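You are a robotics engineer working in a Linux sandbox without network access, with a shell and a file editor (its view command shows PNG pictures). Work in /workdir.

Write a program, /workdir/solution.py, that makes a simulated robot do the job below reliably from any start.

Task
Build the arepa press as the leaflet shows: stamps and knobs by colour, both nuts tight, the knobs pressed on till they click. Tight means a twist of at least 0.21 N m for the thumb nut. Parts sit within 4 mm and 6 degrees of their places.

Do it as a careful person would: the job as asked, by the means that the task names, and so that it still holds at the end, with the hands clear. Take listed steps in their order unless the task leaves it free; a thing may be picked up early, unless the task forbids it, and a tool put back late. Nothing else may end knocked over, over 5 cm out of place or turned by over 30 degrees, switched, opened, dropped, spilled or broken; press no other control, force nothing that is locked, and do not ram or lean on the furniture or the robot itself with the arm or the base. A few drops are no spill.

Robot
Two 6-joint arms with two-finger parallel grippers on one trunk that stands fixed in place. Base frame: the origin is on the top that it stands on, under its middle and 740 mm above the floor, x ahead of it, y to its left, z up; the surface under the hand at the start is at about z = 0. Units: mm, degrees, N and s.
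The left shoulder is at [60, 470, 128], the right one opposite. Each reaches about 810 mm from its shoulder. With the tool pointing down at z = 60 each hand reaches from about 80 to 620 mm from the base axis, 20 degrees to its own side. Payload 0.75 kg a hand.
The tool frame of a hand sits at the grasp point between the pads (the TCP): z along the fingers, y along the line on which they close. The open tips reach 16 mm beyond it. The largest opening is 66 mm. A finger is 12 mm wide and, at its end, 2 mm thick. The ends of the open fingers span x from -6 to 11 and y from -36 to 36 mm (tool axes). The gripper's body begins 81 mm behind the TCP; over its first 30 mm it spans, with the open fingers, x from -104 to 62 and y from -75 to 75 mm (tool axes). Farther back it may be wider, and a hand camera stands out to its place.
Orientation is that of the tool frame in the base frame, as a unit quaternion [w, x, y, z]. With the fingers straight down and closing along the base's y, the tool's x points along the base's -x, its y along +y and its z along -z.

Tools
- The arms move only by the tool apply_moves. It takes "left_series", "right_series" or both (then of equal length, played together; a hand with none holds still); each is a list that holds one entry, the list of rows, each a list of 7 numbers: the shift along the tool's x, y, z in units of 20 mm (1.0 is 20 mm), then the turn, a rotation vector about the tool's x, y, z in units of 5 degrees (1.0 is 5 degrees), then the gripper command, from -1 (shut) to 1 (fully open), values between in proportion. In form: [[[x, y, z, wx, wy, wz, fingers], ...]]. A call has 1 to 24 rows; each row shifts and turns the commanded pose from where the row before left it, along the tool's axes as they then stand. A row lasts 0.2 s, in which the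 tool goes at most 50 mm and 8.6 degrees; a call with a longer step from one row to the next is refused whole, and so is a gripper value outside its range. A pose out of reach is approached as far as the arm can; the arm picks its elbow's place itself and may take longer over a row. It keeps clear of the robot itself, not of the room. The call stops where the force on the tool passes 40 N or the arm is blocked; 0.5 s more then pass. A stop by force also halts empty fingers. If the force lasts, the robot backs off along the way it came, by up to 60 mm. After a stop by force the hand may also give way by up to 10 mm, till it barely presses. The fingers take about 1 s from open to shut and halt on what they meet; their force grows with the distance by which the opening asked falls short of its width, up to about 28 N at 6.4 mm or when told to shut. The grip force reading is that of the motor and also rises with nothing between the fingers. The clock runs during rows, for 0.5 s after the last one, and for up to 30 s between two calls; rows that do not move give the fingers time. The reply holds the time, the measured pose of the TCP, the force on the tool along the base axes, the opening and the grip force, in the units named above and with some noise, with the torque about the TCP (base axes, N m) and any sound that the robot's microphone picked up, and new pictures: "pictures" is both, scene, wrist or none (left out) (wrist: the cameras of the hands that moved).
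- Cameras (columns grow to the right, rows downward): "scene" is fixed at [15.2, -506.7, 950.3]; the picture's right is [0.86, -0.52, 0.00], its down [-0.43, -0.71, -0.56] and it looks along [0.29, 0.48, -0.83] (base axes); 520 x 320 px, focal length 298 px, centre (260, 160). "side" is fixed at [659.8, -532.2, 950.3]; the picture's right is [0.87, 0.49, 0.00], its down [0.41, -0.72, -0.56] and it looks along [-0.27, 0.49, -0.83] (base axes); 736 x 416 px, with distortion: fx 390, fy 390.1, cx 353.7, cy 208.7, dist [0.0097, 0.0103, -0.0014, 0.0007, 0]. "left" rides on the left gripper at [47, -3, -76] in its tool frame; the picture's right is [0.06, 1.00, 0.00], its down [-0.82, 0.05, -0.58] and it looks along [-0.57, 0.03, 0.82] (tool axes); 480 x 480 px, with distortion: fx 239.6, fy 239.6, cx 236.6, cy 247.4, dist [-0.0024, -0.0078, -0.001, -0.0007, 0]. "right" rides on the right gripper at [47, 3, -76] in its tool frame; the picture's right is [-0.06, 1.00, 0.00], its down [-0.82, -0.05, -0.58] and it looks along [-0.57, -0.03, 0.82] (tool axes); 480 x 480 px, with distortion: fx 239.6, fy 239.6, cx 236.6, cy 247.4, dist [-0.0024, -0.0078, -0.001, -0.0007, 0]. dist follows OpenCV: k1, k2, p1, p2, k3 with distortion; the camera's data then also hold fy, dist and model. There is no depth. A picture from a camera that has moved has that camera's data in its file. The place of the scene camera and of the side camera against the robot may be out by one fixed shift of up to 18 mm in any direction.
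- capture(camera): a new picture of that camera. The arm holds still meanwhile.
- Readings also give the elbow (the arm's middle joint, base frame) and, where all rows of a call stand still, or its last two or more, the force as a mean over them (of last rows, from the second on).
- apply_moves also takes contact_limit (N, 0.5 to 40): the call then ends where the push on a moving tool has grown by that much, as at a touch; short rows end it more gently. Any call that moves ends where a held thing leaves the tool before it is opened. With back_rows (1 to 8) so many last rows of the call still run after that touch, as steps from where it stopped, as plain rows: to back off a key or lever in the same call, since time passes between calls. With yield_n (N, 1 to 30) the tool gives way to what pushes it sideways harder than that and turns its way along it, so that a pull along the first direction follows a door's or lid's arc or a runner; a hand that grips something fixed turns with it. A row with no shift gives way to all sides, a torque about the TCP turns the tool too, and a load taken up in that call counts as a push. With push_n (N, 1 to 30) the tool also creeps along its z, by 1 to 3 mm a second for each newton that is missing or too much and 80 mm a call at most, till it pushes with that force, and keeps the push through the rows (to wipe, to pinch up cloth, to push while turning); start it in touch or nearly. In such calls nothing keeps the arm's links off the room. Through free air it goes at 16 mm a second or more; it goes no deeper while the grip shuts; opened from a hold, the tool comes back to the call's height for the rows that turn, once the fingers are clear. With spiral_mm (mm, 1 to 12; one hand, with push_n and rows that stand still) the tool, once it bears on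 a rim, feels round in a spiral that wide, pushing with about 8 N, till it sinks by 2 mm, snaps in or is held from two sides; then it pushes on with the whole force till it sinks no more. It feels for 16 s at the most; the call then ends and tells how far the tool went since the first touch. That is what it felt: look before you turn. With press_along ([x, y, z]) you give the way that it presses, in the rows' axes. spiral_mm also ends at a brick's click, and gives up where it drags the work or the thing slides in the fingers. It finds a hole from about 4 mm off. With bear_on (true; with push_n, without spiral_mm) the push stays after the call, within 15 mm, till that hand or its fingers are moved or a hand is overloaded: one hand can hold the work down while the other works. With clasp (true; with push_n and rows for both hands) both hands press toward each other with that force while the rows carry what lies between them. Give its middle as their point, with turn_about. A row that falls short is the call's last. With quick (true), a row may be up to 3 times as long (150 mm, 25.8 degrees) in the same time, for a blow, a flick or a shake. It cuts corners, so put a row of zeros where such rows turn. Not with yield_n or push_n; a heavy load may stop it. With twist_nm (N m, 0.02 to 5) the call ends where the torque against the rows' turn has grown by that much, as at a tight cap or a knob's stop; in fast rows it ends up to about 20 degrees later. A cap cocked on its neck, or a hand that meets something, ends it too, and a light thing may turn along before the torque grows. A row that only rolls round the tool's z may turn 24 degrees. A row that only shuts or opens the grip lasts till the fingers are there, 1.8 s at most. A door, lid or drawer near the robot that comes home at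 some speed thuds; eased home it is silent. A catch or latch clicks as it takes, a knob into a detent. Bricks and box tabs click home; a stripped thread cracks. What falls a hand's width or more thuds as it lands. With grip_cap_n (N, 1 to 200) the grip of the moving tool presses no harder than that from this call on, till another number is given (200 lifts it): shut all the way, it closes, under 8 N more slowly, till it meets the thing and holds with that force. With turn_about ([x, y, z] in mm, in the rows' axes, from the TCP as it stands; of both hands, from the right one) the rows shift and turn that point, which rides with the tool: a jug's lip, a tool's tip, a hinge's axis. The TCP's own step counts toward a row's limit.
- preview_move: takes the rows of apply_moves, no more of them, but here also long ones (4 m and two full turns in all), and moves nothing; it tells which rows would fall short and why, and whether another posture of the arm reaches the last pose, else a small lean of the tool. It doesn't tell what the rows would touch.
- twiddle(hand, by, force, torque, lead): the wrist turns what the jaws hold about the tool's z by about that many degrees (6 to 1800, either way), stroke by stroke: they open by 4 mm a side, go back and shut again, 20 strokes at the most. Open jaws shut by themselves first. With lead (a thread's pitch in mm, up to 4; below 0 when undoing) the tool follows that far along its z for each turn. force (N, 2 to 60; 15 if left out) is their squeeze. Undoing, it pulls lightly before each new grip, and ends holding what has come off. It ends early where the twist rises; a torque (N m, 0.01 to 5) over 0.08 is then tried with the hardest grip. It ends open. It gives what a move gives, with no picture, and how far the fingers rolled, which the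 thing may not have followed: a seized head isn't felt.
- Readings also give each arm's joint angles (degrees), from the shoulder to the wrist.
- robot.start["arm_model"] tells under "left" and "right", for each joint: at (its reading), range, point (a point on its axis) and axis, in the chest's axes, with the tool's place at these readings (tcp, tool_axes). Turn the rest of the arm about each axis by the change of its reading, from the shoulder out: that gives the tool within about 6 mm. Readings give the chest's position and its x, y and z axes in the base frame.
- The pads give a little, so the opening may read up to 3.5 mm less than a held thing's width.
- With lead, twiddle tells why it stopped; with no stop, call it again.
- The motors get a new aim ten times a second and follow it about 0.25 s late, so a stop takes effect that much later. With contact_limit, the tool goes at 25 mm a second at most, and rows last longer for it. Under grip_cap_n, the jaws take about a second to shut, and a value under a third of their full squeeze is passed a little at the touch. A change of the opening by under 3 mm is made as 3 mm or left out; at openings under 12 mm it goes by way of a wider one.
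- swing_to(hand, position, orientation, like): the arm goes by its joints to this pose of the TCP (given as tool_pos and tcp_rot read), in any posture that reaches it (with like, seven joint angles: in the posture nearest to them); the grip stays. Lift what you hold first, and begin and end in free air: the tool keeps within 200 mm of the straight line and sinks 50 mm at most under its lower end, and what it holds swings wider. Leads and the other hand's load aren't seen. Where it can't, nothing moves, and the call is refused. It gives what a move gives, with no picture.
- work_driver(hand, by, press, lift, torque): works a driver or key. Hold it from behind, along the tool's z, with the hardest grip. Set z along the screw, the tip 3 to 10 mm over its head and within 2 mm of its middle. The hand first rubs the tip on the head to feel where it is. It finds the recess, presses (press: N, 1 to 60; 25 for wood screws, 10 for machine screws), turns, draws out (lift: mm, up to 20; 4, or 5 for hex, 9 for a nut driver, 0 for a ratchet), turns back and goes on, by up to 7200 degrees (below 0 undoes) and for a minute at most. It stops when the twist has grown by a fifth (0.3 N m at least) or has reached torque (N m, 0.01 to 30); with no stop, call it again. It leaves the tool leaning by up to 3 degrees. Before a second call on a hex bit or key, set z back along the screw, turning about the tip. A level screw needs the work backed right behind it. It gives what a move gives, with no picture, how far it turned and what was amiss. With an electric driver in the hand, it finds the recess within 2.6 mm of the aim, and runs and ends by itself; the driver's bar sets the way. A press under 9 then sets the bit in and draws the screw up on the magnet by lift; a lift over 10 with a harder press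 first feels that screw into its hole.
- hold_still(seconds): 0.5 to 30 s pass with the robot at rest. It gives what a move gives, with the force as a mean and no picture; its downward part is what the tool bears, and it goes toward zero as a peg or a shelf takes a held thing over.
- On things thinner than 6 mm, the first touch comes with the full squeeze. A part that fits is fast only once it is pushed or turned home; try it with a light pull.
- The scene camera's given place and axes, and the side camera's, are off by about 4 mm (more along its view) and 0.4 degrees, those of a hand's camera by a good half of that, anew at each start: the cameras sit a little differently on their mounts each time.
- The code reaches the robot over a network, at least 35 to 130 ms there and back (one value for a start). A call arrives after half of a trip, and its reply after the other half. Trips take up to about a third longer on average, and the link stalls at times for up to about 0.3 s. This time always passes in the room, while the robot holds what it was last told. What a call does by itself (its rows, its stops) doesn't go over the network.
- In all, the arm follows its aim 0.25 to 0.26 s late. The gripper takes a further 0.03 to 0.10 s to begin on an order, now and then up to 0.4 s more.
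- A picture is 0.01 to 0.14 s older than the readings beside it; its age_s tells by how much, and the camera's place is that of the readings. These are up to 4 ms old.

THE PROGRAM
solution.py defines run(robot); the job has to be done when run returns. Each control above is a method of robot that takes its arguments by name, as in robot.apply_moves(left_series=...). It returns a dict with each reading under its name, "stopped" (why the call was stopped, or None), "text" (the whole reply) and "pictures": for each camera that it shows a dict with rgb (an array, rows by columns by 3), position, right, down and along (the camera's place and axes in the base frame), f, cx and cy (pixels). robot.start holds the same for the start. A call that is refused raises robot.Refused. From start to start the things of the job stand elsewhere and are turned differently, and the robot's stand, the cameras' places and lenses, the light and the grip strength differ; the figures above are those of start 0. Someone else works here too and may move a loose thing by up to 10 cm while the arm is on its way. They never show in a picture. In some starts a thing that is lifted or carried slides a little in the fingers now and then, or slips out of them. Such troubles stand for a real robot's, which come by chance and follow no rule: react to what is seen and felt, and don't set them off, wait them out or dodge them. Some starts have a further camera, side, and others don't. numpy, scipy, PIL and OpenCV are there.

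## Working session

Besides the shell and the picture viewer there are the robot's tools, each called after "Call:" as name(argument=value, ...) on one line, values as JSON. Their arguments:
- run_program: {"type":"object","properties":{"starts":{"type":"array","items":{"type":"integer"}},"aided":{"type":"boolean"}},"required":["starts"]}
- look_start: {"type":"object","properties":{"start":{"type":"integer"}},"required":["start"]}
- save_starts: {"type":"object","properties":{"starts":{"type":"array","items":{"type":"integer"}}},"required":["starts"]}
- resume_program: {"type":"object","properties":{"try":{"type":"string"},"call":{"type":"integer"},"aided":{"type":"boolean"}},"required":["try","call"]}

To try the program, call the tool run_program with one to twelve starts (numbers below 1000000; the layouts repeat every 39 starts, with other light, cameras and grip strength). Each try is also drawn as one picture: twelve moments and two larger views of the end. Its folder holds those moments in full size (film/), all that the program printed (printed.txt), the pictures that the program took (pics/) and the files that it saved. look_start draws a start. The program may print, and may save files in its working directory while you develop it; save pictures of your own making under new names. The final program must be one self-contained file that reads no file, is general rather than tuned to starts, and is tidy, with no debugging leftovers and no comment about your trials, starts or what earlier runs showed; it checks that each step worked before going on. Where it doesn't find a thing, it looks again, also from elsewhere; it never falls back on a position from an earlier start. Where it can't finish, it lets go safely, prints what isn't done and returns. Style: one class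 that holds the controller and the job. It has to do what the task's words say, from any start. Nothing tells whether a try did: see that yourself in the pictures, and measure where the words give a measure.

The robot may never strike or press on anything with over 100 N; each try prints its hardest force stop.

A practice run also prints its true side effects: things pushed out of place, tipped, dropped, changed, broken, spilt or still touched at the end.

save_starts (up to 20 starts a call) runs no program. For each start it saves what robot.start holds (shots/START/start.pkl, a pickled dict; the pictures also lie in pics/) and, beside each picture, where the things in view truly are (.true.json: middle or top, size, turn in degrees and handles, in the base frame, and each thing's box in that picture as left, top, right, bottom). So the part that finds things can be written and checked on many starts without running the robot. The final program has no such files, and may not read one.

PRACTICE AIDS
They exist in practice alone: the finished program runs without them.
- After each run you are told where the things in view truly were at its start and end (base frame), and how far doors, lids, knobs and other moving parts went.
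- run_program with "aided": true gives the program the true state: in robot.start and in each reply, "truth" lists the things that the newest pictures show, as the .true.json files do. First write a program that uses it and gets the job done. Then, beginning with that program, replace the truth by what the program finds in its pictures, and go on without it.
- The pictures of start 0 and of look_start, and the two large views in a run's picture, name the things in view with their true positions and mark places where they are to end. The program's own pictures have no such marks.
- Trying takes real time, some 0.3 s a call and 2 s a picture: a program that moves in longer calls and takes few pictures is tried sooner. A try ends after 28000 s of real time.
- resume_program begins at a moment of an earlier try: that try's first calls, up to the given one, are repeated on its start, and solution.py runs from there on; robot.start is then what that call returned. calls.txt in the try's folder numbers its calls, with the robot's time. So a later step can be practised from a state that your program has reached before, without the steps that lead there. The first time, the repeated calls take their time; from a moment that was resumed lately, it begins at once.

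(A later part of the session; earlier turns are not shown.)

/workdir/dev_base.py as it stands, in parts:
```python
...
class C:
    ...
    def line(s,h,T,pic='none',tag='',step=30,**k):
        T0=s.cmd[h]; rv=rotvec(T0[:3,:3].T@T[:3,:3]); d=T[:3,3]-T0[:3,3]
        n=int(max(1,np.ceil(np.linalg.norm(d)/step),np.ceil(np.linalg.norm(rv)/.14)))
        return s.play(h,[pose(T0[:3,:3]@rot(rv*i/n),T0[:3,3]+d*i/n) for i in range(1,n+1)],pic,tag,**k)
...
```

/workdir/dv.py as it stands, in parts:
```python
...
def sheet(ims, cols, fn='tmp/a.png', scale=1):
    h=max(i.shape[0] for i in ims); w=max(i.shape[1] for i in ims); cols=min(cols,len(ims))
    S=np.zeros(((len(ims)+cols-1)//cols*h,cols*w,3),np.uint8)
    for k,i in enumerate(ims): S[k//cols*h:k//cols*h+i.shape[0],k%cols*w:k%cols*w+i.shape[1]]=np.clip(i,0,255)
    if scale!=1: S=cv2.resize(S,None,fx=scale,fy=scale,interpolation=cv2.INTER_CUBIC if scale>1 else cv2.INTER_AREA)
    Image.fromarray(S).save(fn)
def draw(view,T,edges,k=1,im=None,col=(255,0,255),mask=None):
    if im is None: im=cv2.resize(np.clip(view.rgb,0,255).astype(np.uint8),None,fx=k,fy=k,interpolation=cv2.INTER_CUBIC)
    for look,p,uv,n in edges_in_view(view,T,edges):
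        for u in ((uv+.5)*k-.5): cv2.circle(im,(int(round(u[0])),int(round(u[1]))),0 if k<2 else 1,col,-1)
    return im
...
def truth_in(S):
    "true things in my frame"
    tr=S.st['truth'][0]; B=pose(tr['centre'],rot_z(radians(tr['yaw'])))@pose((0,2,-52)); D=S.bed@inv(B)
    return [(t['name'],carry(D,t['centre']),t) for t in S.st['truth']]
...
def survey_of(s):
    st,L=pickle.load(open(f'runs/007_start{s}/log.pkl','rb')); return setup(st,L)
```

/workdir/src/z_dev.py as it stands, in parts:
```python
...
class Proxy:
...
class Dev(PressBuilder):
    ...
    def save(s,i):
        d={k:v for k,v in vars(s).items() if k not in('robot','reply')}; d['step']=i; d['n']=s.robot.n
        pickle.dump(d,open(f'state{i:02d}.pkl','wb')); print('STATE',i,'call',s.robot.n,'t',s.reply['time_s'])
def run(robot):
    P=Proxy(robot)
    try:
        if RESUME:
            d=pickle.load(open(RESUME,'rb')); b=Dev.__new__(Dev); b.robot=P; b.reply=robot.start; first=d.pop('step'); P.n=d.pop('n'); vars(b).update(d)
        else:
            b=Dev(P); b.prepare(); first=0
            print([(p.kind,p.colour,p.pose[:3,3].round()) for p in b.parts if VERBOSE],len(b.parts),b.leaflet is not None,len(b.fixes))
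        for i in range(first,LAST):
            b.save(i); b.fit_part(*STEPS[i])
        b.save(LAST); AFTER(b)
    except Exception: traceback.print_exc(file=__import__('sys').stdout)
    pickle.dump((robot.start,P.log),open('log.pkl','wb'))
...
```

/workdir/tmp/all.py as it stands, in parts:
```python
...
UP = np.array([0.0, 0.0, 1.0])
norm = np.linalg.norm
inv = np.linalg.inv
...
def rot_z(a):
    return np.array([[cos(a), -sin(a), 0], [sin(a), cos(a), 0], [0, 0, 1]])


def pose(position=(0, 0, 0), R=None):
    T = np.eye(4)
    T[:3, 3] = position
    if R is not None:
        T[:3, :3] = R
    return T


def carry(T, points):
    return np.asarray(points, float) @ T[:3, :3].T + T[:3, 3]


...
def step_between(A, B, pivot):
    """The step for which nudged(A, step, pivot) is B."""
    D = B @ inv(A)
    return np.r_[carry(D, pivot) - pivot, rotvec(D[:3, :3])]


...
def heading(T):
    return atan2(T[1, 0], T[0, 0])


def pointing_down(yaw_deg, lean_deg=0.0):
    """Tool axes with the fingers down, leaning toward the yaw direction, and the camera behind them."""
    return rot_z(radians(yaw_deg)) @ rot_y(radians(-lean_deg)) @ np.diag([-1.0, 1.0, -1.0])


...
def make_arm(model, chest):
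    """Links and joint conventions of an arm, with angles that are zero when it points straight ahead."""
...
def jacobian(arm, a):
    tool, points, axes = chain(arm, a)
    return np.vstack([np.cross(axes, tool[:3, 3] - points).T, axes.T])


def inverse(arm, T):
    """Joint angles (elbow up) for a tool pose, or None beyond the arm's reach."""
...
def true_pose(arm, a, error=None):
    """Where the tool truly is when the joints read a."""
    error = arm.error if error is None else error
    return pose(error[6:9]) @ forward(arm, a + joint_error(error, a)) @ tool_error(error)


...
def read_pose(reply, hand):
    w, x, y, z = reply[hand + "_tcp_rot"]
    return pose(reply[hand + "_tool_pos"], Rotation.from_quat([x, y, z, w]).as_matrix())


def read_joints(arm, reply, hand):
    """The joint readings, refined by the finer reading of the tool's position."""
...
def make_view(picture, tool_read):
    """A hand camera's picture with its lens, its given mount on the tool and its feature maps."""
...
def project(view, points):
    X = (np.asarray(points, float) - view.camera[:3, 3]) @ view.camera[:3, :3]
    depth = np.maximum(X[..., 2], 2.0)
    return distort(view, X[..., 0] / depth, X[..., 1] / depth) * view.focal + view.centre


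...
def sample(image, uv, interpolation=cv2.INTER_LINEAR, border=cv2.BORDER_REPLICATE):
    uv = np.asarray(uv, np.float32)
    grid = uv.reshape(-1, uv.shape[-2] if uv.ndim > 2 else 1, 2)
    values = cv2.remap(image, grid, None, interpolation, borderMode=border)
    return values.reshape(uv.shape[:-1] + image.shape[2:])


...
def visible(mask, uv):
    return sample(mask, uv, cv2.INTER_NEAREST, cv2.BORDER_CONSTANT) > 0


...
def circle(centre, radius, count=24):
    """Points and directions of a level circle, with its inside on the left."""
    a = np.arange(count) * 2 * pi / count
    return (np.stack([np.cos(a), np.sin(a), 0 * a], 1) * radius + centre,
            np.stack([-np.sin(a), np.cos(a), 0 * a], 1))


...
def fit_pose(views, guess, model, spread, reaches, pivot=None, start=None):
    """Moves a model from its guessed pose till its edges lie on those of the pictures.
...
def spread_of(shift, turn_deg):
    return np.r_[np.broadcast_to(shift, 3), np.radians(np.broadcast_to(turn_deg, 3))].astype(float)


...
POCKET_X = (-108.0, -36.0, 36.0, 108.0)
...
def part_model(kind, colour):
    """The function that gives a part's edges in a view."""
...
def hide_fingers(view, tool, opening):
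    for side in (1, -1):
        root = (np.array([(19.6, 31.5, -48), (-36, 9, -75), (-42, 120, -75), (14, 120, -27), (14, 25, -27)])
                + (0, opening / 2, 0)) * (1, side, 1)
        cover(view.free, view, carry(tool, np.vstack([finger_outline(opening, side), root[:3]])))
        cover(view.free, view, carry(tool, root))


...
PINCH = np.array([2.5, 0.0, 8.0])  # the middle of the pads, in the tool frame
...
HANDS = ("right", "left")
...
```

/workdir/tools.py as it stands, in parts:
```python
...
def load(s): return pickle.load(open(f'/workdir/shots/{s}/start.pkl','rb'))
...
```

```bash
cd /workdir && cat > s2.py <<'E'
from dv import *
np.set_printoptions(suppress=True,precision=2,linewidth=200,floatmode='fixed',sign=' ')
OO=[pickle.load(open(f'runs/010_start{s}/out.pkl','rb')) for s in (0,3)]
st,L=pickle.load(open('runs/008_start0/log.pkl','rb')); arm=make_arm(st['arm_model']['left'],np.array([0,0,128.]))
A=[inverse(arm,pose(p[:3],pointing_down(*p[3:]))) for p in [(430,200,230,-35,0),(470,130,200,-40,12)]]
S=[]
im=np.full((800,1300,3),255,np.uint8)
for k,(O,p) in enumerate(itertools.product(OO,(0,1))):
    J=jacobian(arm,A[p]); Rz=rot_z(A[p][0]).T
    X=[np.array([np.r_[Rz@(J@np.radians(o[c]))[:3],np.degrees(Rz@(J@np.radians(o[c]))[3:])] for o in O if o[0]==p]) for c in (5,6)]
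    S.append(X[1])
    for c in (0,1):
      for d,col in enumerate([(255,0,0),(0,160,0),(0,0,255)]):
        y=X[c][:,d]-X[1][:,d].mean()
        cv2.polylines(im,[np.c_[np.arange(len(y))*10+c*650,100+200*k-y*8].astype(np.int32)],False,col,1)
    cv2.line(im,(0,100+200*k),(1300,100+200*k),(150,150,150))
Image.fromarray(im).save('tmp/a.png')
for d in (1,2,3,5,8,12,20): print(d,np.sqrt(np.mean([((x[d:]-x[:-d])**2).mean(0) for x in S],0)))
E
python s2.py
```

```text
1 [ 0.98  1.03  1.50  0.16  0.23  0.16]
2 [ 0.97  1.12  1.65  0.16  0.23  0.16]
3 [ 0.98  1.07  1.64  0.17  0.24  0.16]
5 [ 0.99  1.18  1.82  0.17  0.24  0.16]
8 [ 0.99  1.22  1.85  0.16  0.24  0.16]
12 [ 1.03  1.28  2.07  0.17  0.25  0.16]
20 [ 1.19  1.42  2.35  0.16  0.23  0.16]
```

View /workdir/tmp/a.png

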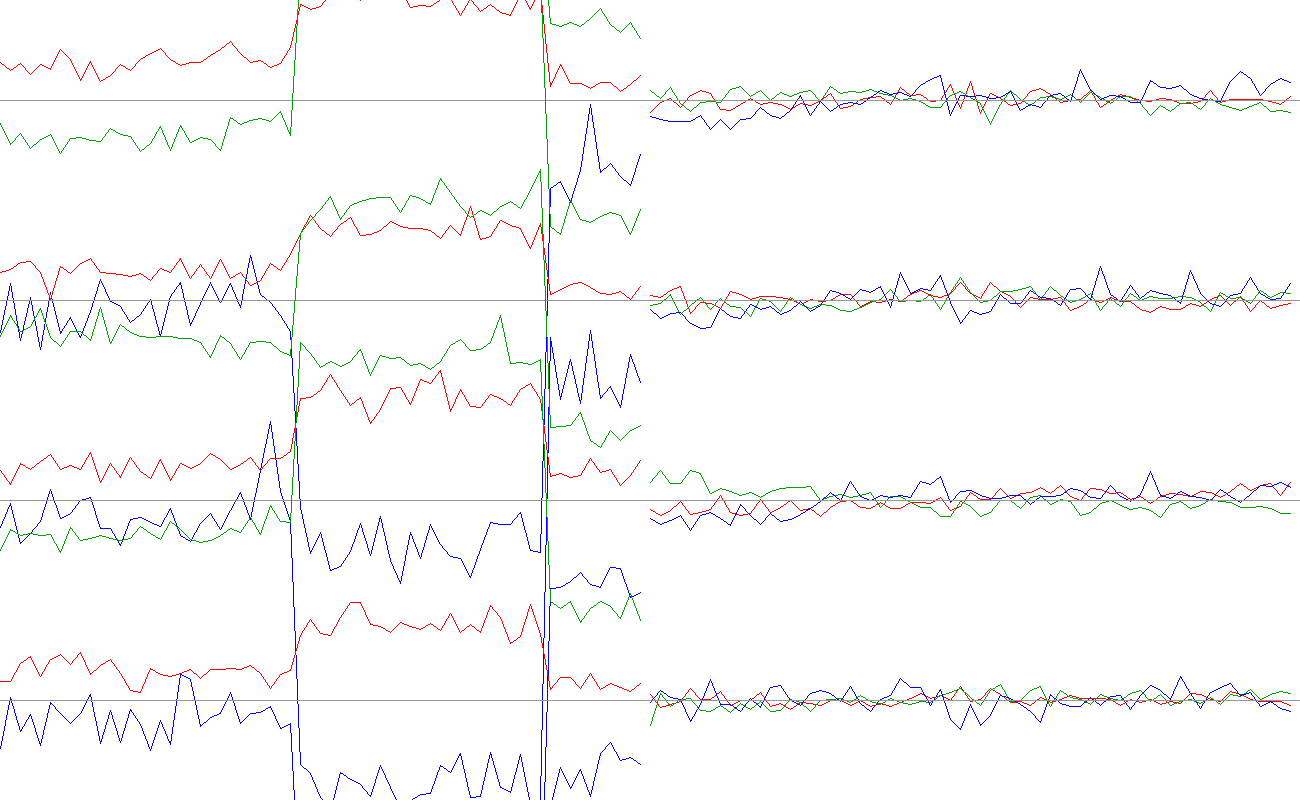

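```bash
cd /workdir && grep -v -e line_up -e STATE runs/008_start0/printed.txt | cut -c1-150; grep -v -e line_up -e STATE runs/008_start3/printed.txt | cut -c1-150 | grep -e hold -e true -e lined -e down -e PLAN; python - <<'E'
import pickle
st,L=pickle.load(open('/workdir/runs/008_start0/log.pkl','rb'))
print(st['truth'][:2])
E
```

```text
[] 17 True 18
   60 PLAN ring None -108.0 [230.2 403.    0. ] left 0 0.9 True
   62 refind [-0.5 -0.4  0.5] 0.98
   64 refind [-0.2  0.3 -0.2] 0.98
   66 before grip [ 1.8 -0.9  3.5  0.1 -0.7  0.4]
   67 gripped 54.7 28.1
   71 bed 133 0.83 [-0.7  0.1  0.1  0.1  0.1 -0.1]
   71 hold 50 0.8 [ 2.9  0.8 -4.1  0.   2.6  0. ]
      true [-106.   -4.] [34.0, 62.0] 0 
   73 lined [ 0.6  1.  26.7]
   74 entered [-1.3  0.4 21.6] [-3.3, 3.5, 12.3]
   75 down [-1.2  0.5 21.5] [-11.9, 15.0, 19.8]
   78 bed 171 0.91 [-0.8  0.1  0.   0.1  0.  -0. ]
   78 seated 64 0.72 [-1.4  0.4 23.7] 1.2
      true [-107.    0.] [15.0, 49.0] 7 
   78 PLAN ring None -36.0 [151.6  40.7   0. ] left 0 0.4 True
   80 refind [-0.   1.2  2.6] 1.0
   82 refind [-0.3  0.4  0.7] 1.0
   85 before grip [ 0.3 -0.   1.8 -0.2  0.3  0.3]
   86 gripped 54.3 28.6
   90 bed 114 0.83 [-0.9 -0.1  0.2  0.1 -0.  -0. ]
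   90 hold 49 0.71 [-1.6 -0.5  1.9 -0.1 -1.9  0. ]
      true [-34.   3.] [42.0, 71.0] 1 
   96 lined [ 1.9  0.5 24. ]
   97 entered [ 0.6 -0.4 17.8] [2.6, -3.1, 5.6]
   98 down [ 0.3 -0.4 15.6] [8.9, -11.4, 3.5]
   101 bed 146 0.96 [-0.9  0.3  0.5  0.1 -0.  -0. ]
   101 seated 64 0.86 [-0.7 -1.3 17.2] 2.03
      true [-36.  -1.] [15.0, 43.0] 0 
   101 PLAN ring None 36.0 [ 449.9 -287.9    0. ] right 10 0.4 True
   105 refind [ 0.1  0.5 -0.2] 0.89
   107 refind [ 0.4 -0.6  1.1] 0.78
   111 before grip [-0.1  0.2  2.7  0.5 -0.3  0. ]
   112 gripped 55.1 27.7
   116 bed 99 0.85 [ 0.   0.4  0.8 -0.1 -0.1 -0.1]
   116 hold 48 0.83 [ 3.3  0.3 -4.2 -0.1  1.5  0. ]
      true [35.  0.] [36.0, 65.0] 1 
   122 lined [ 1.9 -1.3 22.6]
   123 entered [ 1.  -1.2 21.6] [-7.2, -9.3, 5.2]
   124 down [ 0.3 -0.3 19.9] [-3.0, -3.8, 15.2]
   127 bed 125 0.91 [-0.2  1.2  0.3 -0.2 -0.4 -0.1]
   127 seated 64 0.97 [ 1.3 -0.4 15.2] 0.86
      true [36.  0.] [15.0, 43.0] 0 
   127 PLAN ring None 108.0 [ 199.7 -384.4    0. ] right 0 0.7 True
   130 refind [0.2 0.5 2.2] 0.73
   132 refind [ 0.9 -0.5 -1.8] 0.8
   135 before grip [ 1.5 -0.3  1.3  0.4 -0.6  0.3]
   136 gripped 55.1 28.0
   140 bed 93 0.84 [ 0.   0.9  1.2  0.  -0.1 -0. ]
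   140 hold 48 0.9 [ 3.8  0.3 -3.4 -0.1  2.8  0. ]
      true [108.   1.] [31.0, 59.0] 0 
   146 lined [-1.2  2.6 25.9]
   147 entered [-1.2  3.  23.5] [0.8, -0.7, 12.3]
   148 down [-0.4  2.2 19.9] [3.1, -1.0, 20.5]
   151 bed 105 0.97 [-0.4  1.1  0.9  0.1 -0.2  0.1]
   151 seated 64 0.83 [-1.7  2.2 17.5] 4.07
      true [107.   2.] [14.0, 51.0] 7 
   58 PLAN ring None -108.0 [  6.4 150.2   0. ] left 0 3.1 True
   70 PLAN ring None -108.0 [  6.3 151.3   0.4] left 0 2.8 True
   75 PLAN ring None -108.0 [-80.  101.6   0. ] left 35 6.6 True
   89 hold 50 0.76 [-0.5  0.1 -0.7  0.4 -0.1 -0.1]
      true [-107.1   -4.1] [33.0, 62.0] 1 
   95 lined [ 0.2  0.7 26.1]
   97 down [-0.9  1.3 14.5] [-4.4, 15.6, 2.1]
      true [-108.    -1.1] [15.0, 43.0] 0 
   100 PLAN ring None -36.0 [407.4  95.5   0. ] left 10 0.9 True
   111 hold 48 0.85 [-0.4  0.2 -1.6 -0.2 -0.7  0. ]
      true [-35.   -1.4] [45.0, 74.0] 1 
   117 lined [ 0.5  2.3 24.3]
   119 down [ 0.4  0.8 16. ] [9.5, -17.5, 6.0]
      true [-36.   -0.4] [15.0, 43.0] 0 
   122 PLAN ring None 36.0 [ 514.3 -405.9    0. ] right 0 0.0 True
   135 hold 50 0.92 [ 3.3 -0.1 -0.7  0.5  2.8 -0. ]
      true [33.  -0.6] [28.0, 58.0] 2 
   138 lined [-1.   1.4 27.2]
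   140 down [-1.2  1.2 13.9] [-0.8, -1.7, 16.9]
      true [33.1  1.4] [14.0, 51.0] 8 
   143 PLAN ring None 108.0 [ 294.2 -428.6    0. ] right 0 0.7 True
   156 hold 48 0.92 [ 4.3  0.3 -2.6  0.   3.1  0. ]
      true [105.   -0.8] [28.0, 57.0] 1 
   160 lined [-0.7  1.2 25.8]
   162 down [-0.2  0.2 16.5] [-0.3, -3.0, 24.8]
      true [109.   -0.9] [15.0, 43.0] 0 
[{'name': 'arepa press bed', 'centre': [387.0, 14.0, 52.0], 'size': [364.0, 108.0, 104.0], 'yaw': -90.0, 'tilt': 0, 'foot_top_z': [0.0, 104.0]}, {'name': 'mould ring', 'centre': [194.0, -387.0, 14.0], 'size': [56.0, 56.0, 28.0], 'yaw': 111.0, 'tilt': 0, 'foot_top_z': [0.0, 28.0]}]
```

```bash
cd /workdir && ls runs/008_start0/pics | tail -22 | tr '\n' ' '; python - <<'E'
from dv import *
F=sorted(glob.glob('runs/008_start0/v*.png')); print(F)
sheet([np.array(Image.open(F[i]))[90:400,70:410] for i in (0,2,4,6)],2,scale=2)
E
```

```text
103_left.json 103_left.png 113_left.json 113_left.png 125_left.json 125_left.png 130_right.json 130_right.png 132_right.json 132_right.png 143_right.json 143_right.png 155_right.json 155_right.png 159_right.json 159_right.png 161_right.json 161_right.png 170_right.json 170_right.png 182_right.json 182_right.png ['runs/008_start0/v0071.png', 'runs/008_start0/v0078.png', 'runs/008_start0/v0090.png', 'runs/008_start0/v0101.png', 'runs/008_start0/v0116.png', 'runs/008_start0/v0127.png', 'runs/008_start0/v0140.png', 'runs/008_start0/v0151.png']
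```

View /workdir/tmp/a.png

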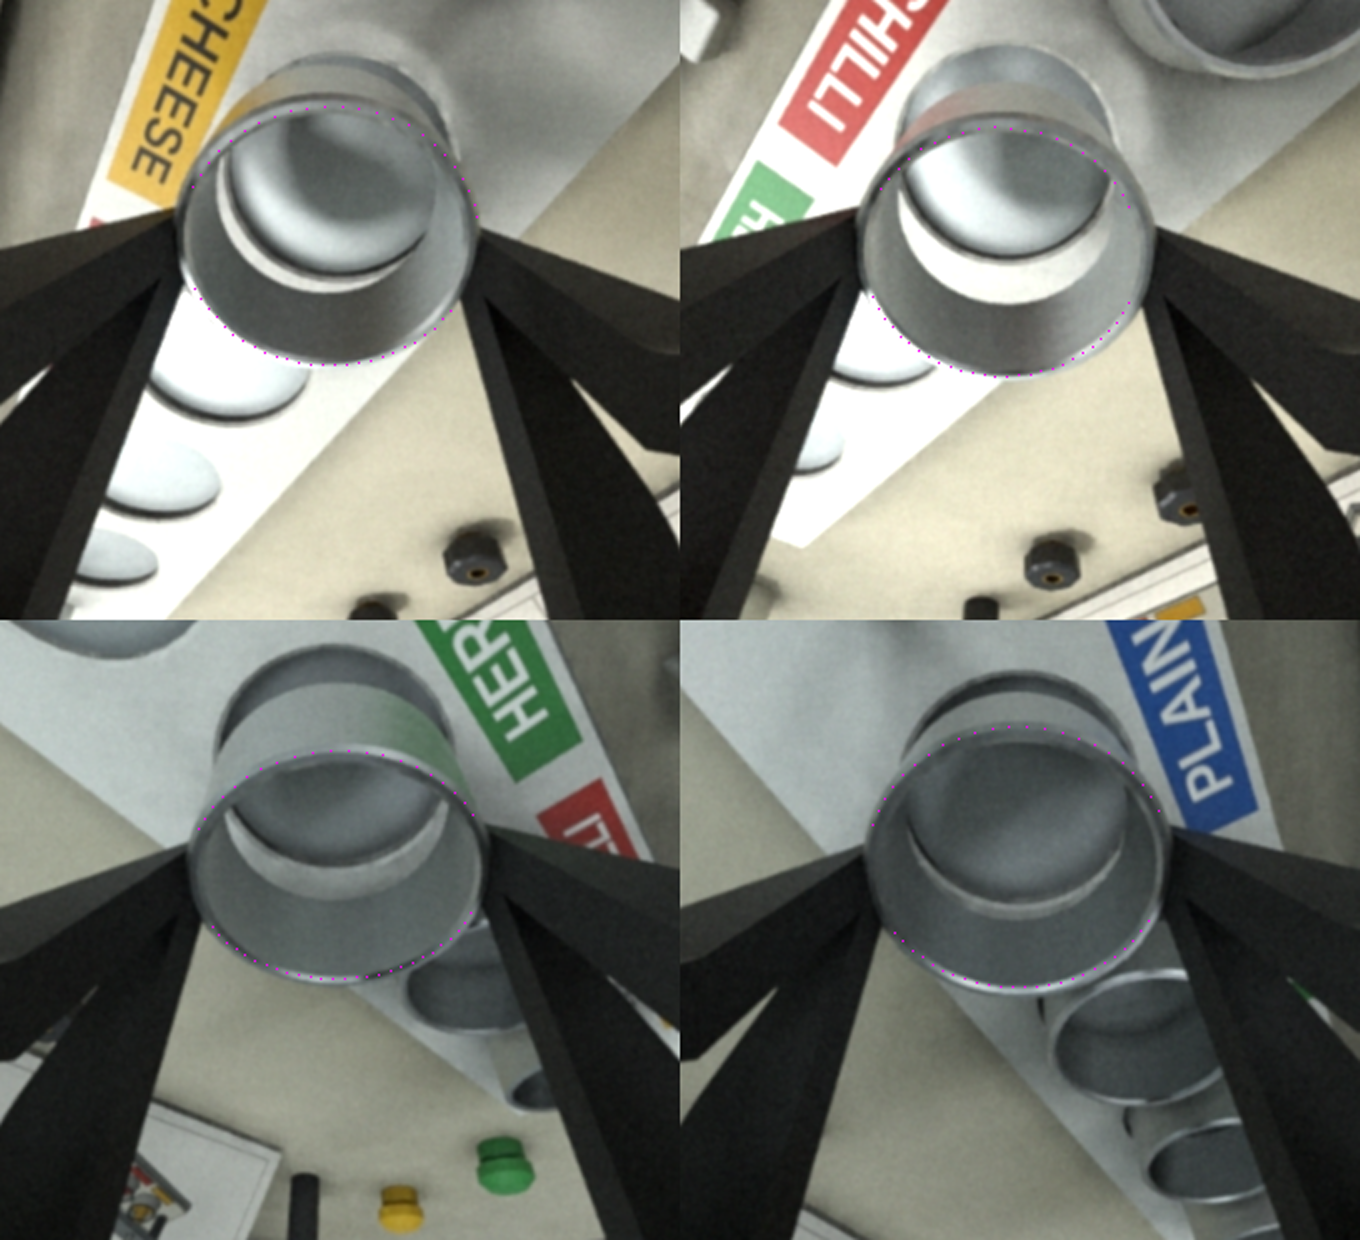

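```bash
cd /workdir && python - <<'E'
s=open('src/z_dev.py').read()
s=s.replace("NOTES=open('notes.txt','w') if os.path.exists('solution.py') and os.getcwd()!='/workdir' else None\n","")
s=s.replace("    P=Proxy(robot)\n","    global NOTES; NOTES=open('notes.txt','w'); P=Proxy(robot)\n")
open('src/z_dev.py','w').write(s)
E
cat src/[a-f]_*.py src/z_dev.py tmp/exp2.py > solution.py
```

```text
(no output)
```

Call:
run_program(starts=[0], aided=true)

```text
start 0: the program ran to its end; ended at 660 s after 251 calls; force stops 0; side effects: none; picture: runs/011_start0/film.png
truly, at the start (base frame, mm): arepa press bed middle [387.0, 14.0, 52.0], turned -90.0 degrees; mould ring middle [194.0, -387.0, 14.0], turned 111.0 degrees; yellow dough stamp middle [322.0, -366.0, 56.0], turned -45.0 degrees; mould ring middle [150.0, 39.0, 14.0], turned -46.0 degrees; red dough stamp middle [308.0, 297.0, 56.0], turned 58.0 degrees; mould ring middle [445.0, -293.0, 14.0], turned 0.0 degrees; green dough stamp middle [327.0, -489.0, 56.0], turned 97.0 degrees; mould ring middle [233.0, 400.0, 14.0], turned 136.0 degrees; blue dough stamp middle [328.0, 387.0, 56.0], turned 92.0 degrees; guide bridge middle [286.0, -50.0, 18.0], turned -90.0 degrees; spacer sleeve middle [641.0, 242.0, 28.0], turned 8.0 degrees; spacer sleeve middle [575.0, -190.0, 28.0], turned -130.0 degrees; yellow palm knob middle [602.0, 321.0, 15.0], turned -96.0 degrees; red palm knob middle [496.0, -386.0, 15.0], turned 80.0 degrees; green palm knob middle [486.0, 279.0, 15.0], turned 55.0 degrees; blue palm knob middle [579.0, -280.0, 15.0], turned 172.0 degrees
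truly, at the end (base frame, mm): arepa press bed middle [387.0, 14.0, 52.0], turned -90.0 degrees; mould ring middle [390.0, -95.0, 29.0], turned 161.0 degrees; yellow dough stamp middle [322.0, -366.0, 56.0], turned -45.0 degrees; mould ring middle [388.0, 50.0, 29.0], turned 7.0 degrees; red dough stamp middle [308.0, 297.0, 56.0], turned 58.0 degrees; mould ring middle [390.0, -23.0, 29.0], turned 19.0 degrees; green dough stamp middle [327.0, -489.0, 56.0], turned 97.0 degrees; mould ring middle [388.0, 122.0, 29.0], turned 135.0 degrees; blue dough stamp middle [328.0, 387.0, 56.0], turned 92.0 degrees; guide bridge middle [286.0, -50.0, 18.0], turned -90.0 degrees; spacer sleeve middle [641.0, 242.0, 28.0], turned 8.0 degrees; spacer sleeve middle [575.0, -190.0, 28.0], turned -130.0 degrees; yellow palm knob middle [602.0, 321.0, 15.0], turned -96.0 degrees; red palm knob middle [496.0, -386.0, 15.0], turned 80.0 degrees; green palm knob middle [486.0, 279.0, 15.0], turned 55.0 degrees; blue palm knob middle [579.0, -280.0, 15.0], turned 172.0 degrees
```

```bash
cd /workdir; cut -c1-330 runs/011_start0/notes.txt | head -120
```

```text
   60 [] 17 True 18
   60 STATE 0 t 116.9
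   60 PLAN ring None -108.0 [230.6 402.9   0. ] left 0 0.9 True
   62 refind [-1.1  0.1  0.8] 1.0
   64 refind [-0.2  0.   0.3] 1.0
   66 line_up [ 0.7 -0.8  0. ] [ 0.2 -0.5 -0.1 -0.5 -0.2  0.9]
   67 line_up [-1.3  0.4  0. ] [-0.1  0.   0.3  0.1 -0.  -0.3]
   67 before grip [-0.8  0.2  0.9 -0.1 -0.3  0.2]
   68 gripped 54.7 27.8
   72 bed 132 0.87 [-1.2  0.6 -0.2 -0.  -0.1 -0. ]
   72     true [-108.   -2.] [32.0, 62.0] 1 
   73 line_up [0.6 0.8 0. ] [-0.  -0.2 -0.   0.3  0.1  0.1]
   74 line_up [-0.6  1.9  0. ] [ 0.2 -0.4  0.1 -0.1  0.3  0.1]
   75 line_up [ 0.2 -1.2  0. ] [-0.1  0.  -0.4  0.1  0.3 -0. ]
   76 line_up [-1.6 -1.2  0. ] [-0.2 -0.2  0.1 -0.1 -0.   0.1]
   77 line_up [-1.6 -1.2  0. ] [-0.2 -0.3  0.1 -0.1 -0.1 -0. ]
   78 line_up [1.  0.1 0. ] [ 0.1  0.1 -0.1 -0.1 -0.   0.2]
   79 line_up [0.4 2.1 0. ] [ 0.1 -0.   0.3  0.2  0.  -0. ]
   80 line_up [ 1.3 -0.   0. ] [ 0.1  0.1 -0.3 -0.   0.1  0. ]
   80 lined [ 3.7  2.  25.2] [-1.3, 0.5, 7.7]
   81 sunk [ 3.8  1.9 25.2] [-0.7, 1.8, 10.7]
   !! 82 apply_moves stopped in row 2 (left hand): it sank and bears again, or is held from two sides; the commanded pose is now the measured one []
   82 spiral [ 0.4 -0.  18.3] [4.3, -3.3, 3.7] 12.5 ["left joints allow a turn about the tool's z of: [160.0, -180.0]", 'the left tool went since the first touch: [-2.3, 3.2, -6.8]', 'stopped in row 2 (left hand): it sank and bears again, or is held from two sides; the commanded pose is now the measured one']
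   83 after [ 0.4  0.  18.2] [3.6, -2.6, 3.4]
   83     true [-108.   -1.] [15.0, 43.0] 0 
   85 line_up [-0.   1.1  0. ] [-0.  -0.5  0.2  0.3 -0.1  0.1]
   86 line_up [ 0.2 -1.   0. ] [-0.   0.1 -0.4 -0.1  0.2  0.1]
   87 line_up [-0.5 -0.5  0. ] [-0.1  0.1  0.1 -0.  -0.1 -0.3]
   88 line_up [1.8 0.6 0. ] [ 0.3  0.1 -0.  -0.2 -0.2  0.3]
   89 line_up [-0.7 -0.2  0. ] [-0.  -0.2  0.  -0.1  0.1 -0.1]
   89 lined [ 1.1 -2.9 26.5] [-0.1, 0.2, 2.9]
   90 sunk [ 0.7 -3.3 23.8] [-5.4, 6.7, 2.9]
   !! 91 apply_moves stopped in row 2 (left hand): it sank and bears again, or is held from two sides; the commanded pose is now the measured one []
   91 spiral [ 1.4  0.6 17.6] [7.4, -5.4, 4.6] 7.6 ["left joints allow a turn about the tool's z of: [160.0, -190.0]", 'the left tool went since the first touch: [3.4, -0.3, -6.4]', 'stopped in row 2 (left hand): it sank and bears again, or is held from two sides; the commanded pose is now the measured one']
   92 after [ 1.4  0.6 17.6] [6.5, -6.3, 5.9]
   92     true [-107.    0.] [15.0, 43.0] 0 
   94 line_up [-0.1 -0.5  0. ] [-0.  -0.5  0.4 -0.  -0.5  0.1]
   94 lined [-1.5  3.9 27.4] [1.2, -0.9, 3.7]
   95 sunk [-2.2  3.4 23.7] [0.1, 0.3, 3.3]
   !! 96 apply_moves stopped in row 2 (left hand): it sank and bears again, or is held from two sides; the commanded pose is now the measured one []
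   96 spiral [ 1.2  1.  18.6] [4.0, -4.0, 4.4] 10.8 ["left joints allow a turn about the tool's z of: [160.0, -190.0]", 'the left tool went since the first touch: [-2.6, -2.7, -4.9]', 'stopped in row 2 (left hand): it sank and bears again, or is held from two sides; the commanded pose is now the measured one']
   97 after [ 1.2  1.  18.6] [4.0, -5.2, 3.6]
   97     true [-108.    0.] [14.0, 48.0] 4 
   99 line_up [ 0.2 -0.7  0. ] [-0.2 -0.4  0.1  0.4 -0.3 -0.2]
   100 line_up [0.3 0.4 0. ] [ 0.1 -0.   0.  -0.1 -0.   0. ]
   100 lined [ 0.3  0.9 25.2] [1.4, -1.7, 4.0]
   101 sunk [-0.9 -0.4 20.6] [-2.2, 2.2, 2.7]
   102 spiral [ 1.7  0.2 13.8] [-5.4, 10.9, 8.1] 17.4 ["left joints allow a turn about the tool's z of: [160.0, -190.0]", 'the left tool went since the first touch: [-0.7, -1.1, -5.1]']
   103 after [ 1.8  0.2 13.8] [-1.5, 6.7, 10.3]
   103     true [-108.   -1.] [15.0, 44.0] 0 
   106     true [-108.   -1.] [15.0, 43.0] 0 
   106 STATE 1 t 250.6
   106 PLAN ring None -36.0 [152.   40.7   0. ] left 10 0.4 True
   108 refind [-0.4  0.7  2.8] 1.0
   110 refind [-0.8  0.7  0.1] 0.98
   112 line_up [-1.8  0.9  0. ] [-0.  -0.3  0.3 -0.6 -0.1  0.7]
   113 line_up [-0.6 -1.5  0. ] [-0.  -0.1 -0.4 -0.2  0.3  0. ]
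   113 before grip [-0.3 -2.6  4.9 -0.6  0.1  0.1]
   114 gripped 0.0 21.9
   116 PLAN ring None -36.0 [150.7  42.1   2.9] left 10 0.4 True
   118 refind [ 0.1 -0.8 -2.8] 0.08
   120 PLAN ring None -36.0 [138.2 -15.6   0. ] left 10 0.4 True
   122 refind [-0.2  0.2  2.8] 1.0
   124 refind [0.1 0.6 0.2] 1.0
   126 line_up [-2.4 -0.   0. ] [-0.2 -0.3  0.1 -0.4  0.   0.4]
   127 line_up [-0.2 -0.2  0. ] [-0.  -0.2 -0.   0.1 -0.  -0.4]
   127 before grip [-0.  -0.9  3.5 -0.4 -0.1  0.3]
   128 gripped 55.1 27.9
   132 bed 113 0.88 [-0.9  0.1  0.2 -0.  -0.  -0. ]
   132     true [-33.   0.] [37.0, 66.0] 1 
   133 line_up [-2.7 -3.   0. ] [-0.1  0.2 -0.1 -0.9 -0.1  0.5]
   134 line_up [-0.9 -1.5  0. ] [-0.2  0.2 -0.4  0.   0.3 -0.3]
   135 line_up [0.6 1.7 0. ] [ 0.1 -0.1  0.1  0.1  0.1  0.1]
   136 line_up [0.6 0.1 0. ] [-0.  -0.3 -0.2  0.1  0.1  0. ]
   136 lined [ 4.1  1.5 28.2] [1.0, -2.7, 3.6]
   137 sunk [ 2.8  0.5 22. ] [-3.5, 3.5, 2.2]
   !! 138 apply_moves stopped in row 2 (left hand): it sank and bears again, or is held from two sides; the commanded pose is now the measured one []
   138 spiral [ 3.1  2.5 16.8] [2.3, -4.6, 4.0] 8.9 ["left joints allow a turn about the tool's z of: [170.0, -170.0]", 'the left tool went since the first touch: [1.3, 0.1, -5.1]', 'stopped in row 2 (left hand): it sank and bears again, or is held from two sides; the commanded pose is now the measured one']
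   139 after [ 3.1  2.5 16.8] [2.7, -3.8, 3.4]
   139     true [-33.   2.] [13.0, 52.0] 8 
   141 line_up [ 0.4 -0.3  0. ] [-0.1 -0.1 -0.2  0.2  0.1  0. ]
   141 lined [ 1.1 -1.9 26.4] [1.7, -3.6, 3.7]
   142 sunk [ 0.2 -2.8 24. ] [1.8, -1.6, 3.4]
   !! 143 apply_moves stopped in row 2 (left hand): it sank and bears again, or is held from two sides; the commanded pose is now the measured one []
   143 spiral [ 2.4  0.9 10.3] [4.6, -5.0, 4.0] 11.7 ["left joints allow a turn about the tool's z of: [170.0, -170.0]", 'the left tool went since the first touch: [0.8, -0.9, -5.5]', 'stopped in row 2 (left hand): it sank and bears again, or is held from two sides; the commanded pose is now the measured one']
   144 after [ 2.4  0.9 10.3] [4.7, -6.3, 4.1]
   144     true [-35.   0.] [15.0, 43.0] 0 
   146 line_up [-0.9  0.1  0. ] [-0.  -0.3  0.2 -0.1 -0.  -0. ]
   147 line_up [-1.6 -0.9  0. ] [-0.2 -0.1  0.2  0.1 -0.1 -0.3]
   148 line_up [-0.3  0.4  0. ] [ 0.  -0.   0.3 -0.1 -0.2  0. ]
   148 lined [-2.9  3.  23.6] [-3.9, 3.2, 1.9]
   149 sunk [-4.2  2.6 19.2] [-1.9, 4.4, 2.3]
   150 spiral [-9.4 15.9 14.6] [-11.7, 11.2, 8.5] 10.8 ["left joints allow a turn about the tool's z of: [170.0, -170.0]", 'the left tool went since the first touch: [11.1, 8.1, -2.0]']
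   151 after [-9.3 16.  14.6] [-11.6, 12.4, 9.1]
   151     true [-47.  15.] [21.0, 50.0] 1 
   153 line_up [1.4 1.3 0. ] [ 0.3  1.2 -0.1 -0.3  0.1  0.3]
   154 line_up [-0.7 -0.4 -0. ] [-0.2  0.5  0.   0.4  0.  -0.5]
   155 line_up [ 0.  -0.4  0. ] [-0.1  0.3 -0.3  0.2  0.3 -0.1]
   155 lined [ 0.9  0.4 24.2] [0.2, -2.3, 4.1]
   156 sunk [-1.9 -1.  15.4] [-8.7, 10.7, -1.3]
   157 spiral [1.3 1.4 7.3] [13.4, -8.4, 10.4] 18.1 ["left joints allow a turn about the tool's z of: [170.0, -170.0]", 'the left tool went since the first touch: [-0.5, 0.3, -2.0]']
   158 after [1.3 1.3 7.3] [10.4, -3.4, 9.5]
   158     true [-36.   0.] [15.0, 44.0] 1 
   161     true [-36.  -1.] [15.0, 43.0] 0 
   161 STATE 2 t 396.8
   161 PLAN ring None 36.0 [ 450. -288.    0.] right 10 0.4 True
   165 refind [0.  0.3 0.6] 0.89
   167 refind [ 0.6 -0.2  0.2] 0.78
   169 line_up [3.7 1.4 0. ] [-0.2  0.2 -0.5  0.6 -0.4 -0.3]
   170 line_up [-0.4 -0.3  0. ] [-0.1  0.  -0.2  0.1  0.4  0.1]
   170 before grip [ 0.2 -0.1  2.4  0.1  0.  -0.2]
   171 gripped 55.1 27.8
   175 bed 106 0.88 [ 0.   0.4  0.9 -0.3 -0.1 -0.1]
   175     true [37.  3.] [37.0, 65.0] 0 
   176 line_up [3.3 0.6 0. ] [-0.3  0.6 -0.8  0.3  0.2 -0.2]
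   177 line_up [-0.  -1.5  0. ] [-0.1 -0.2  0.5 -0.1 -0.2 -0.2]
   178 line_up [-1.2  1.   0. ] [ 0.2  0.1  0.  -0.  -0.1  0.4]
   179 line_up [ 1.1 -1.   0. ] [-0.1 -0.5  0.5 -0.1 -0.5 -0.1]
   180 line_up [-0.8 -1.   0. ] [-0.  -0.1 -0.1  0.   0.5  0.2]
   181 line_up [-0.4  1.4  0. ] [ 0.2  0.1 -0.6 -0.1  0.5  0. ]
```

```bash
cd /workdir && cat > s3.py <<'E'
from dv import *
ims=[]
S=[survey_of(s) for s in (0,5)]
def crop(name,off,size,pick=0,k=300):
    c=[]
    for s in S:
        for n,p,t in truth_in(s):
            if name in n:
                P=p+ (rot_z(heading(s.bed))@np.array(off,float))
                for v in s.V:
                    uv=project(v,P); d=norm(P-v.camera[:3,3])
                    if (uv>30).all() and (uv<450).all() and visible(v.free,uv[None])[0] and (P-v.camera[:3,3])@v.camera[:3,2]>0: c.append(((P-v.camera[:3,3])@v.camera[:3,2],v,uv))
    c.sort(key=lambda x:x[0]); d,v,uv=c[pick]; w=size*240/d
    X,Y=np.meshgrid(np.linspace(-w,w,k),np.linspace(-w,w,k)); ims.append(sample(v.rgb,np.stack([X,Y],-1)+uv,cv2.INTER_CUBIC))
for p in (0,1,3,5): crop('stamp',(0,0,42),30,p)
for p in (0,1): crop('bed',(162,2,40),26,p)
for p in (0,1): crop('sleeve',(0,0,20),26,p)
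for p in (0,1): crop('bridge',(36,0,6),26,p)
for p in (0,1): crop('bridge',(162,0,6),26,p)
sheet(ims,4)
E
python s3.py
```

```text
(no output)
```

View /workdir/tmp/a.png

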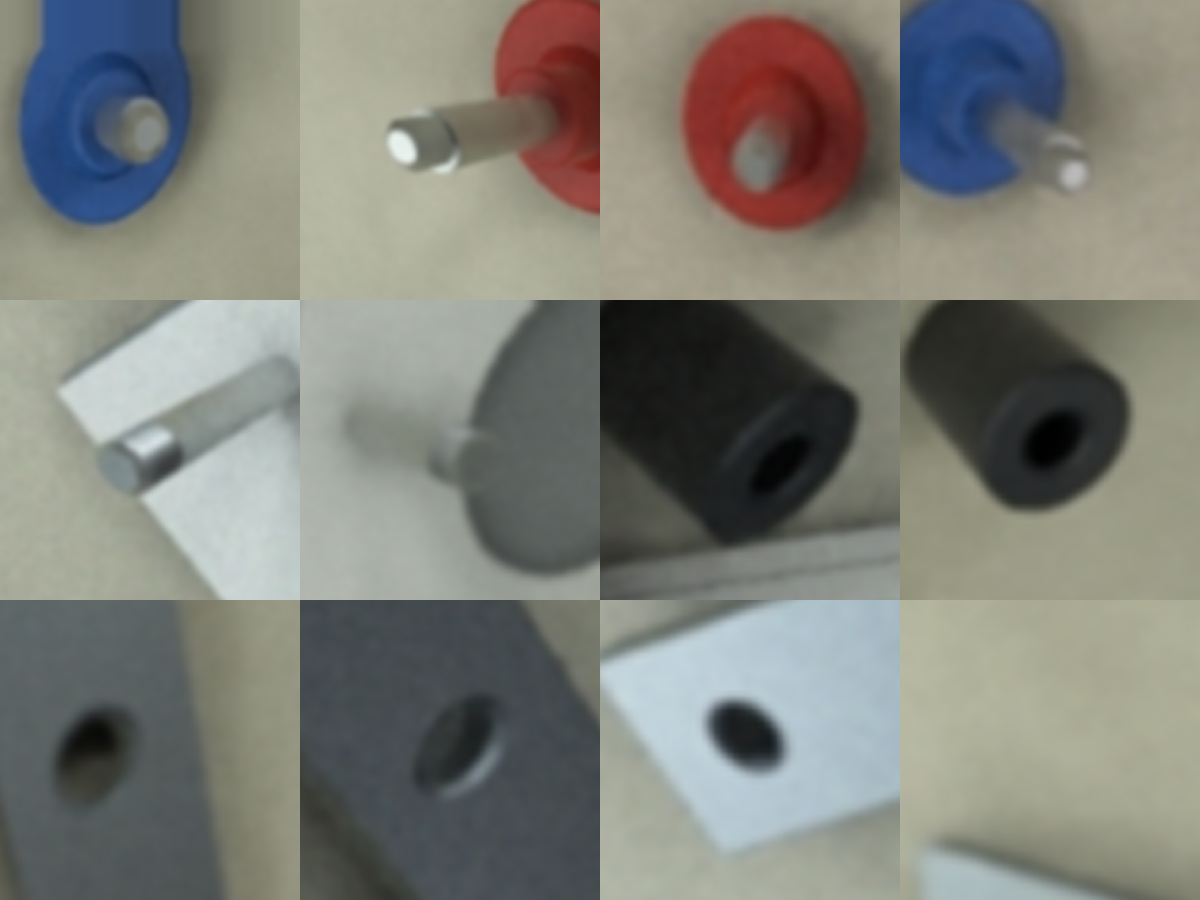

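```bash
cd /workdir && ls shots | tr '\n' ' '; cat > s4.py <<'E'
from dv import *
import json
rows=[]
for d in sorted(glob.glob('shots/*'),key=lambda d:int(d.split('/')[1])):
    T=json.load(open(glob.glob(d+'/**/*scene*.true.json',recursive=True)[0])); T=T if isinstance(T,list) else T.get('things',T)
    b=[t for t in T if 'bed' in t['name']][0]; B=pose(b['centre'],rot_z(radians(b['yaw'])))@pose((0,2,-52))
    r=lambda x: min(norm(carry(B,(x,0,0))[:2]-(60,s*470)) for s in (1,-1))
    rows.append((int(d.split('/')[1]),max(r(-162),r(162)),r(0),max(r(x) for x in POCKET_X)))
rows.sort(key=lambda r:-r[1]); print(' | '.join('%d: %.0f %.0f %.0f'%r for r in rows))
E
python s4.py
```

```text
0 1 10 11 12 13 14 15 16 17 18 19 2 20 21 22 23 24 25 26 27 28 29 3 30 31 32 33 34 35 36 37 38 39 4 5 6 7 8 9 15: 582 489 566 | 17: 575 484 560 | 18: 566 490 569 | 8: 561 476 557 | 22: 559 504 583 | 4: 559 502 583 | 12: 559 502 583 | 11: 558 540 595 | 2: 554 517 588 | 5: 548 524 588 | 35: 544 521 591 | 16: 542 475 558 | 23: 539 465 546 | 32: 536 447 531 | 27: 532 501 573 | 20: 532 512 575 | 10: 532 596 619 | 19: 526 521 565 | 9: 525 501 569 | 38: 515 521 558 | 29: 514 513 560 | 24: 510 528 556 | 13: 506 555 584 | 6: 500 552 581 | 33: 489 506 535 | 1: 487 576 579 | 36: 487 576 579 | 37: 487 576 579 | 34: 485 563 584 | 25: 481 569 577 | 26: 480 586 560 | 21: 477 578 573 | 7: 476 566 575 | 14: 474 559 568 | 28: 470 547 565 | 3: 467 453 514 | 0: 460 562 556 | 39: 460 562 556 | 31: 453 487 517 | 30: 422 511 527
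```

```bash
cd /workdir && cat > s5.py <<'E'
from dv import *
import json
def ring_edges(ri,rt=None):
    def f(view,T):
        eye=carry(inv(T),view.camera[:3,3]); out=[]
        p,d=circle((0,0,0),28,64); k=((eye-p)[:,:2]*p[:,:2]).sum(1)>28*4; out.append(('any',p[k],d[k]))
        p,d=circle((0,0,0),ri,64); k=norm((p+(eye-p)*28/eye[2])[:,:2],axis=1)<ri-2; out.append(('any',p[k],d[k]))
        if rt: out+=[('any',*circle((0,0,rt[1]),rt[0],64))]
        return [e for e in out if len(e[1])]
    return f
ims=[];prof=[]
for run in ('008_start0','008_start3','011_start0'):
    st,L=pickle.load(open(f'runs/{run}/log.pkl','rb')); D=pickle.load(open(f'runs/{run}/state04.pkl','rb'))
    calls=[(n,o,[h for h in HANDS if h+'_series' in a][0]) for n,(k,a,o) in enumerate(L,1) if a.get('pictures')=='wrist']
    F=[f for f in sorted(glob.glob(f'runs/{run}/pics/*.png')) if not f.split('/')[-1].startswith('000')]
    assert len(F)==len(calls),(len(F),len(calls))
    last=66
    for f,(n,o,h) in zip(F,calls):
        op=o[h+'_opening']; first=last>60; last=op
        if op<60 and first:
            pic=json.load(open(f[:-4]+'.json')); pic['rgb']=np.array(Image.open(f))[...,:3]
            v=make_view(pic,read_pose(o,h)); v.camera=D['camera_shift'][h]@v.mount; hide_fingers(v,np.eye(4),op)
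            tool=true_pose(D['arms'][h],read_joints(D['arms'][h],o,h))
            R=inv(tool)[:3,:3]; g=pose(PINCH-R@UP*20,R)
            a=fit_pose([v],g,part_model('ring',None),spread_of((3,.7,3),.3),(12,8,5,3),PINCH)
            res=[]
            for ri in (25,25.5,26,26.5):
                b=fit_pose([v],g,ring_edges(ri),spread_of((3,.7,3),.3),(5,4,3,2),PINCH,a.pose); res.append(step_between(g,b.pose,g[:3,3])[[0,2]])
            b=fit_pose([v],g,ring_edges(26),spread_of((3,.7,3),.3),(5,4,3,2),PINCH,a.pose)
            print(run,n,step_between(g,a.pose,g[:3,3])[:3],*res,b.count,round(b.support,2))
            im=draw(v,b.pose,ring_edges(26,(28,28))(v,b.pose)+[('any',*circle((0,0,28),26,64))],2); ims.append(im[220:700,250:710])
sheet(ims[:12],4,scale=.85)
E
python s5.py
```

```text
008_start0 71 [2.49 0.   1.98] [2.16 2.39] [2.  3.6] [1.87 4.7 ] [1.76 5.75] 51 0.94
008_start0 90 [-0.02 -1.01  1.3 ] [-0.85  1.49] [-1.01  2.64] [-1.14  3.67] [-1.23  4.58] 52 0.9
008_start0 116 [ 2.7   0.43 -1.69] [ 1.89 -2.29] [ 1.91 -1.51] [ 2.14 -1.17] [ 2.15 -0.46] 50 0.56
008_start0 140 [ 2.87 -0.03 -0.46] [ 4.01 -0.54] [ 3.53 -2.31] [ 3.78 -1.88] [ 4.17 -2.26] 50 0.46
008_start3 89 [ 1.15  0.08 -4.93] [ 1.02 -2.95] [ 0.92 -3.45] [ 0.49 -5.62] [ 0.61 -5.32] 30 0.33
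008_start3 111 [ 1.19  0.4  -1.85] [-0.18 -1.23] [-0.27 -0.26] [-0.34  0.62] [-0.4   1.44] 51 0.84
008_start3 135 [ 0.77 -0.36  2.44] [1.3  3.02] [1.25 3.7 ] [1.17 4.5 ] [1.1  5.17] 51 0.67
008_start3 156 [ 3.57 -0.02  0.71] [ 4.17 -1.28] [ 4.18 -0.19] [4.06 0.36] [4.01 1.05] 51 0.57
011_start0 72 [-0.47  0.04  5.15] [-0.34  5.47] [-0.5   6.63] [-0.68  7.84] [-0.82  8.95] 51 0.86
011_start0 132 [ 1.95 -0.52  2.68] [1.24 3.09] [1.11 4.23] [1.   5.33] [0.91 6.3 ] 51 0.98
011_start0 175 [ 2.    0.05 -2.52] [-0.38  0.35] [-0.5   1.46] [-0.63  2.62] [-0.75  3.67] 51 0.94
011_start0 224 [ 2.83 -0.15  0.86] [ 3.46 -1.92] [ 3.53 -1.24] [ 3.39 -0.17] [3.4 0.5] 50 0.7
```

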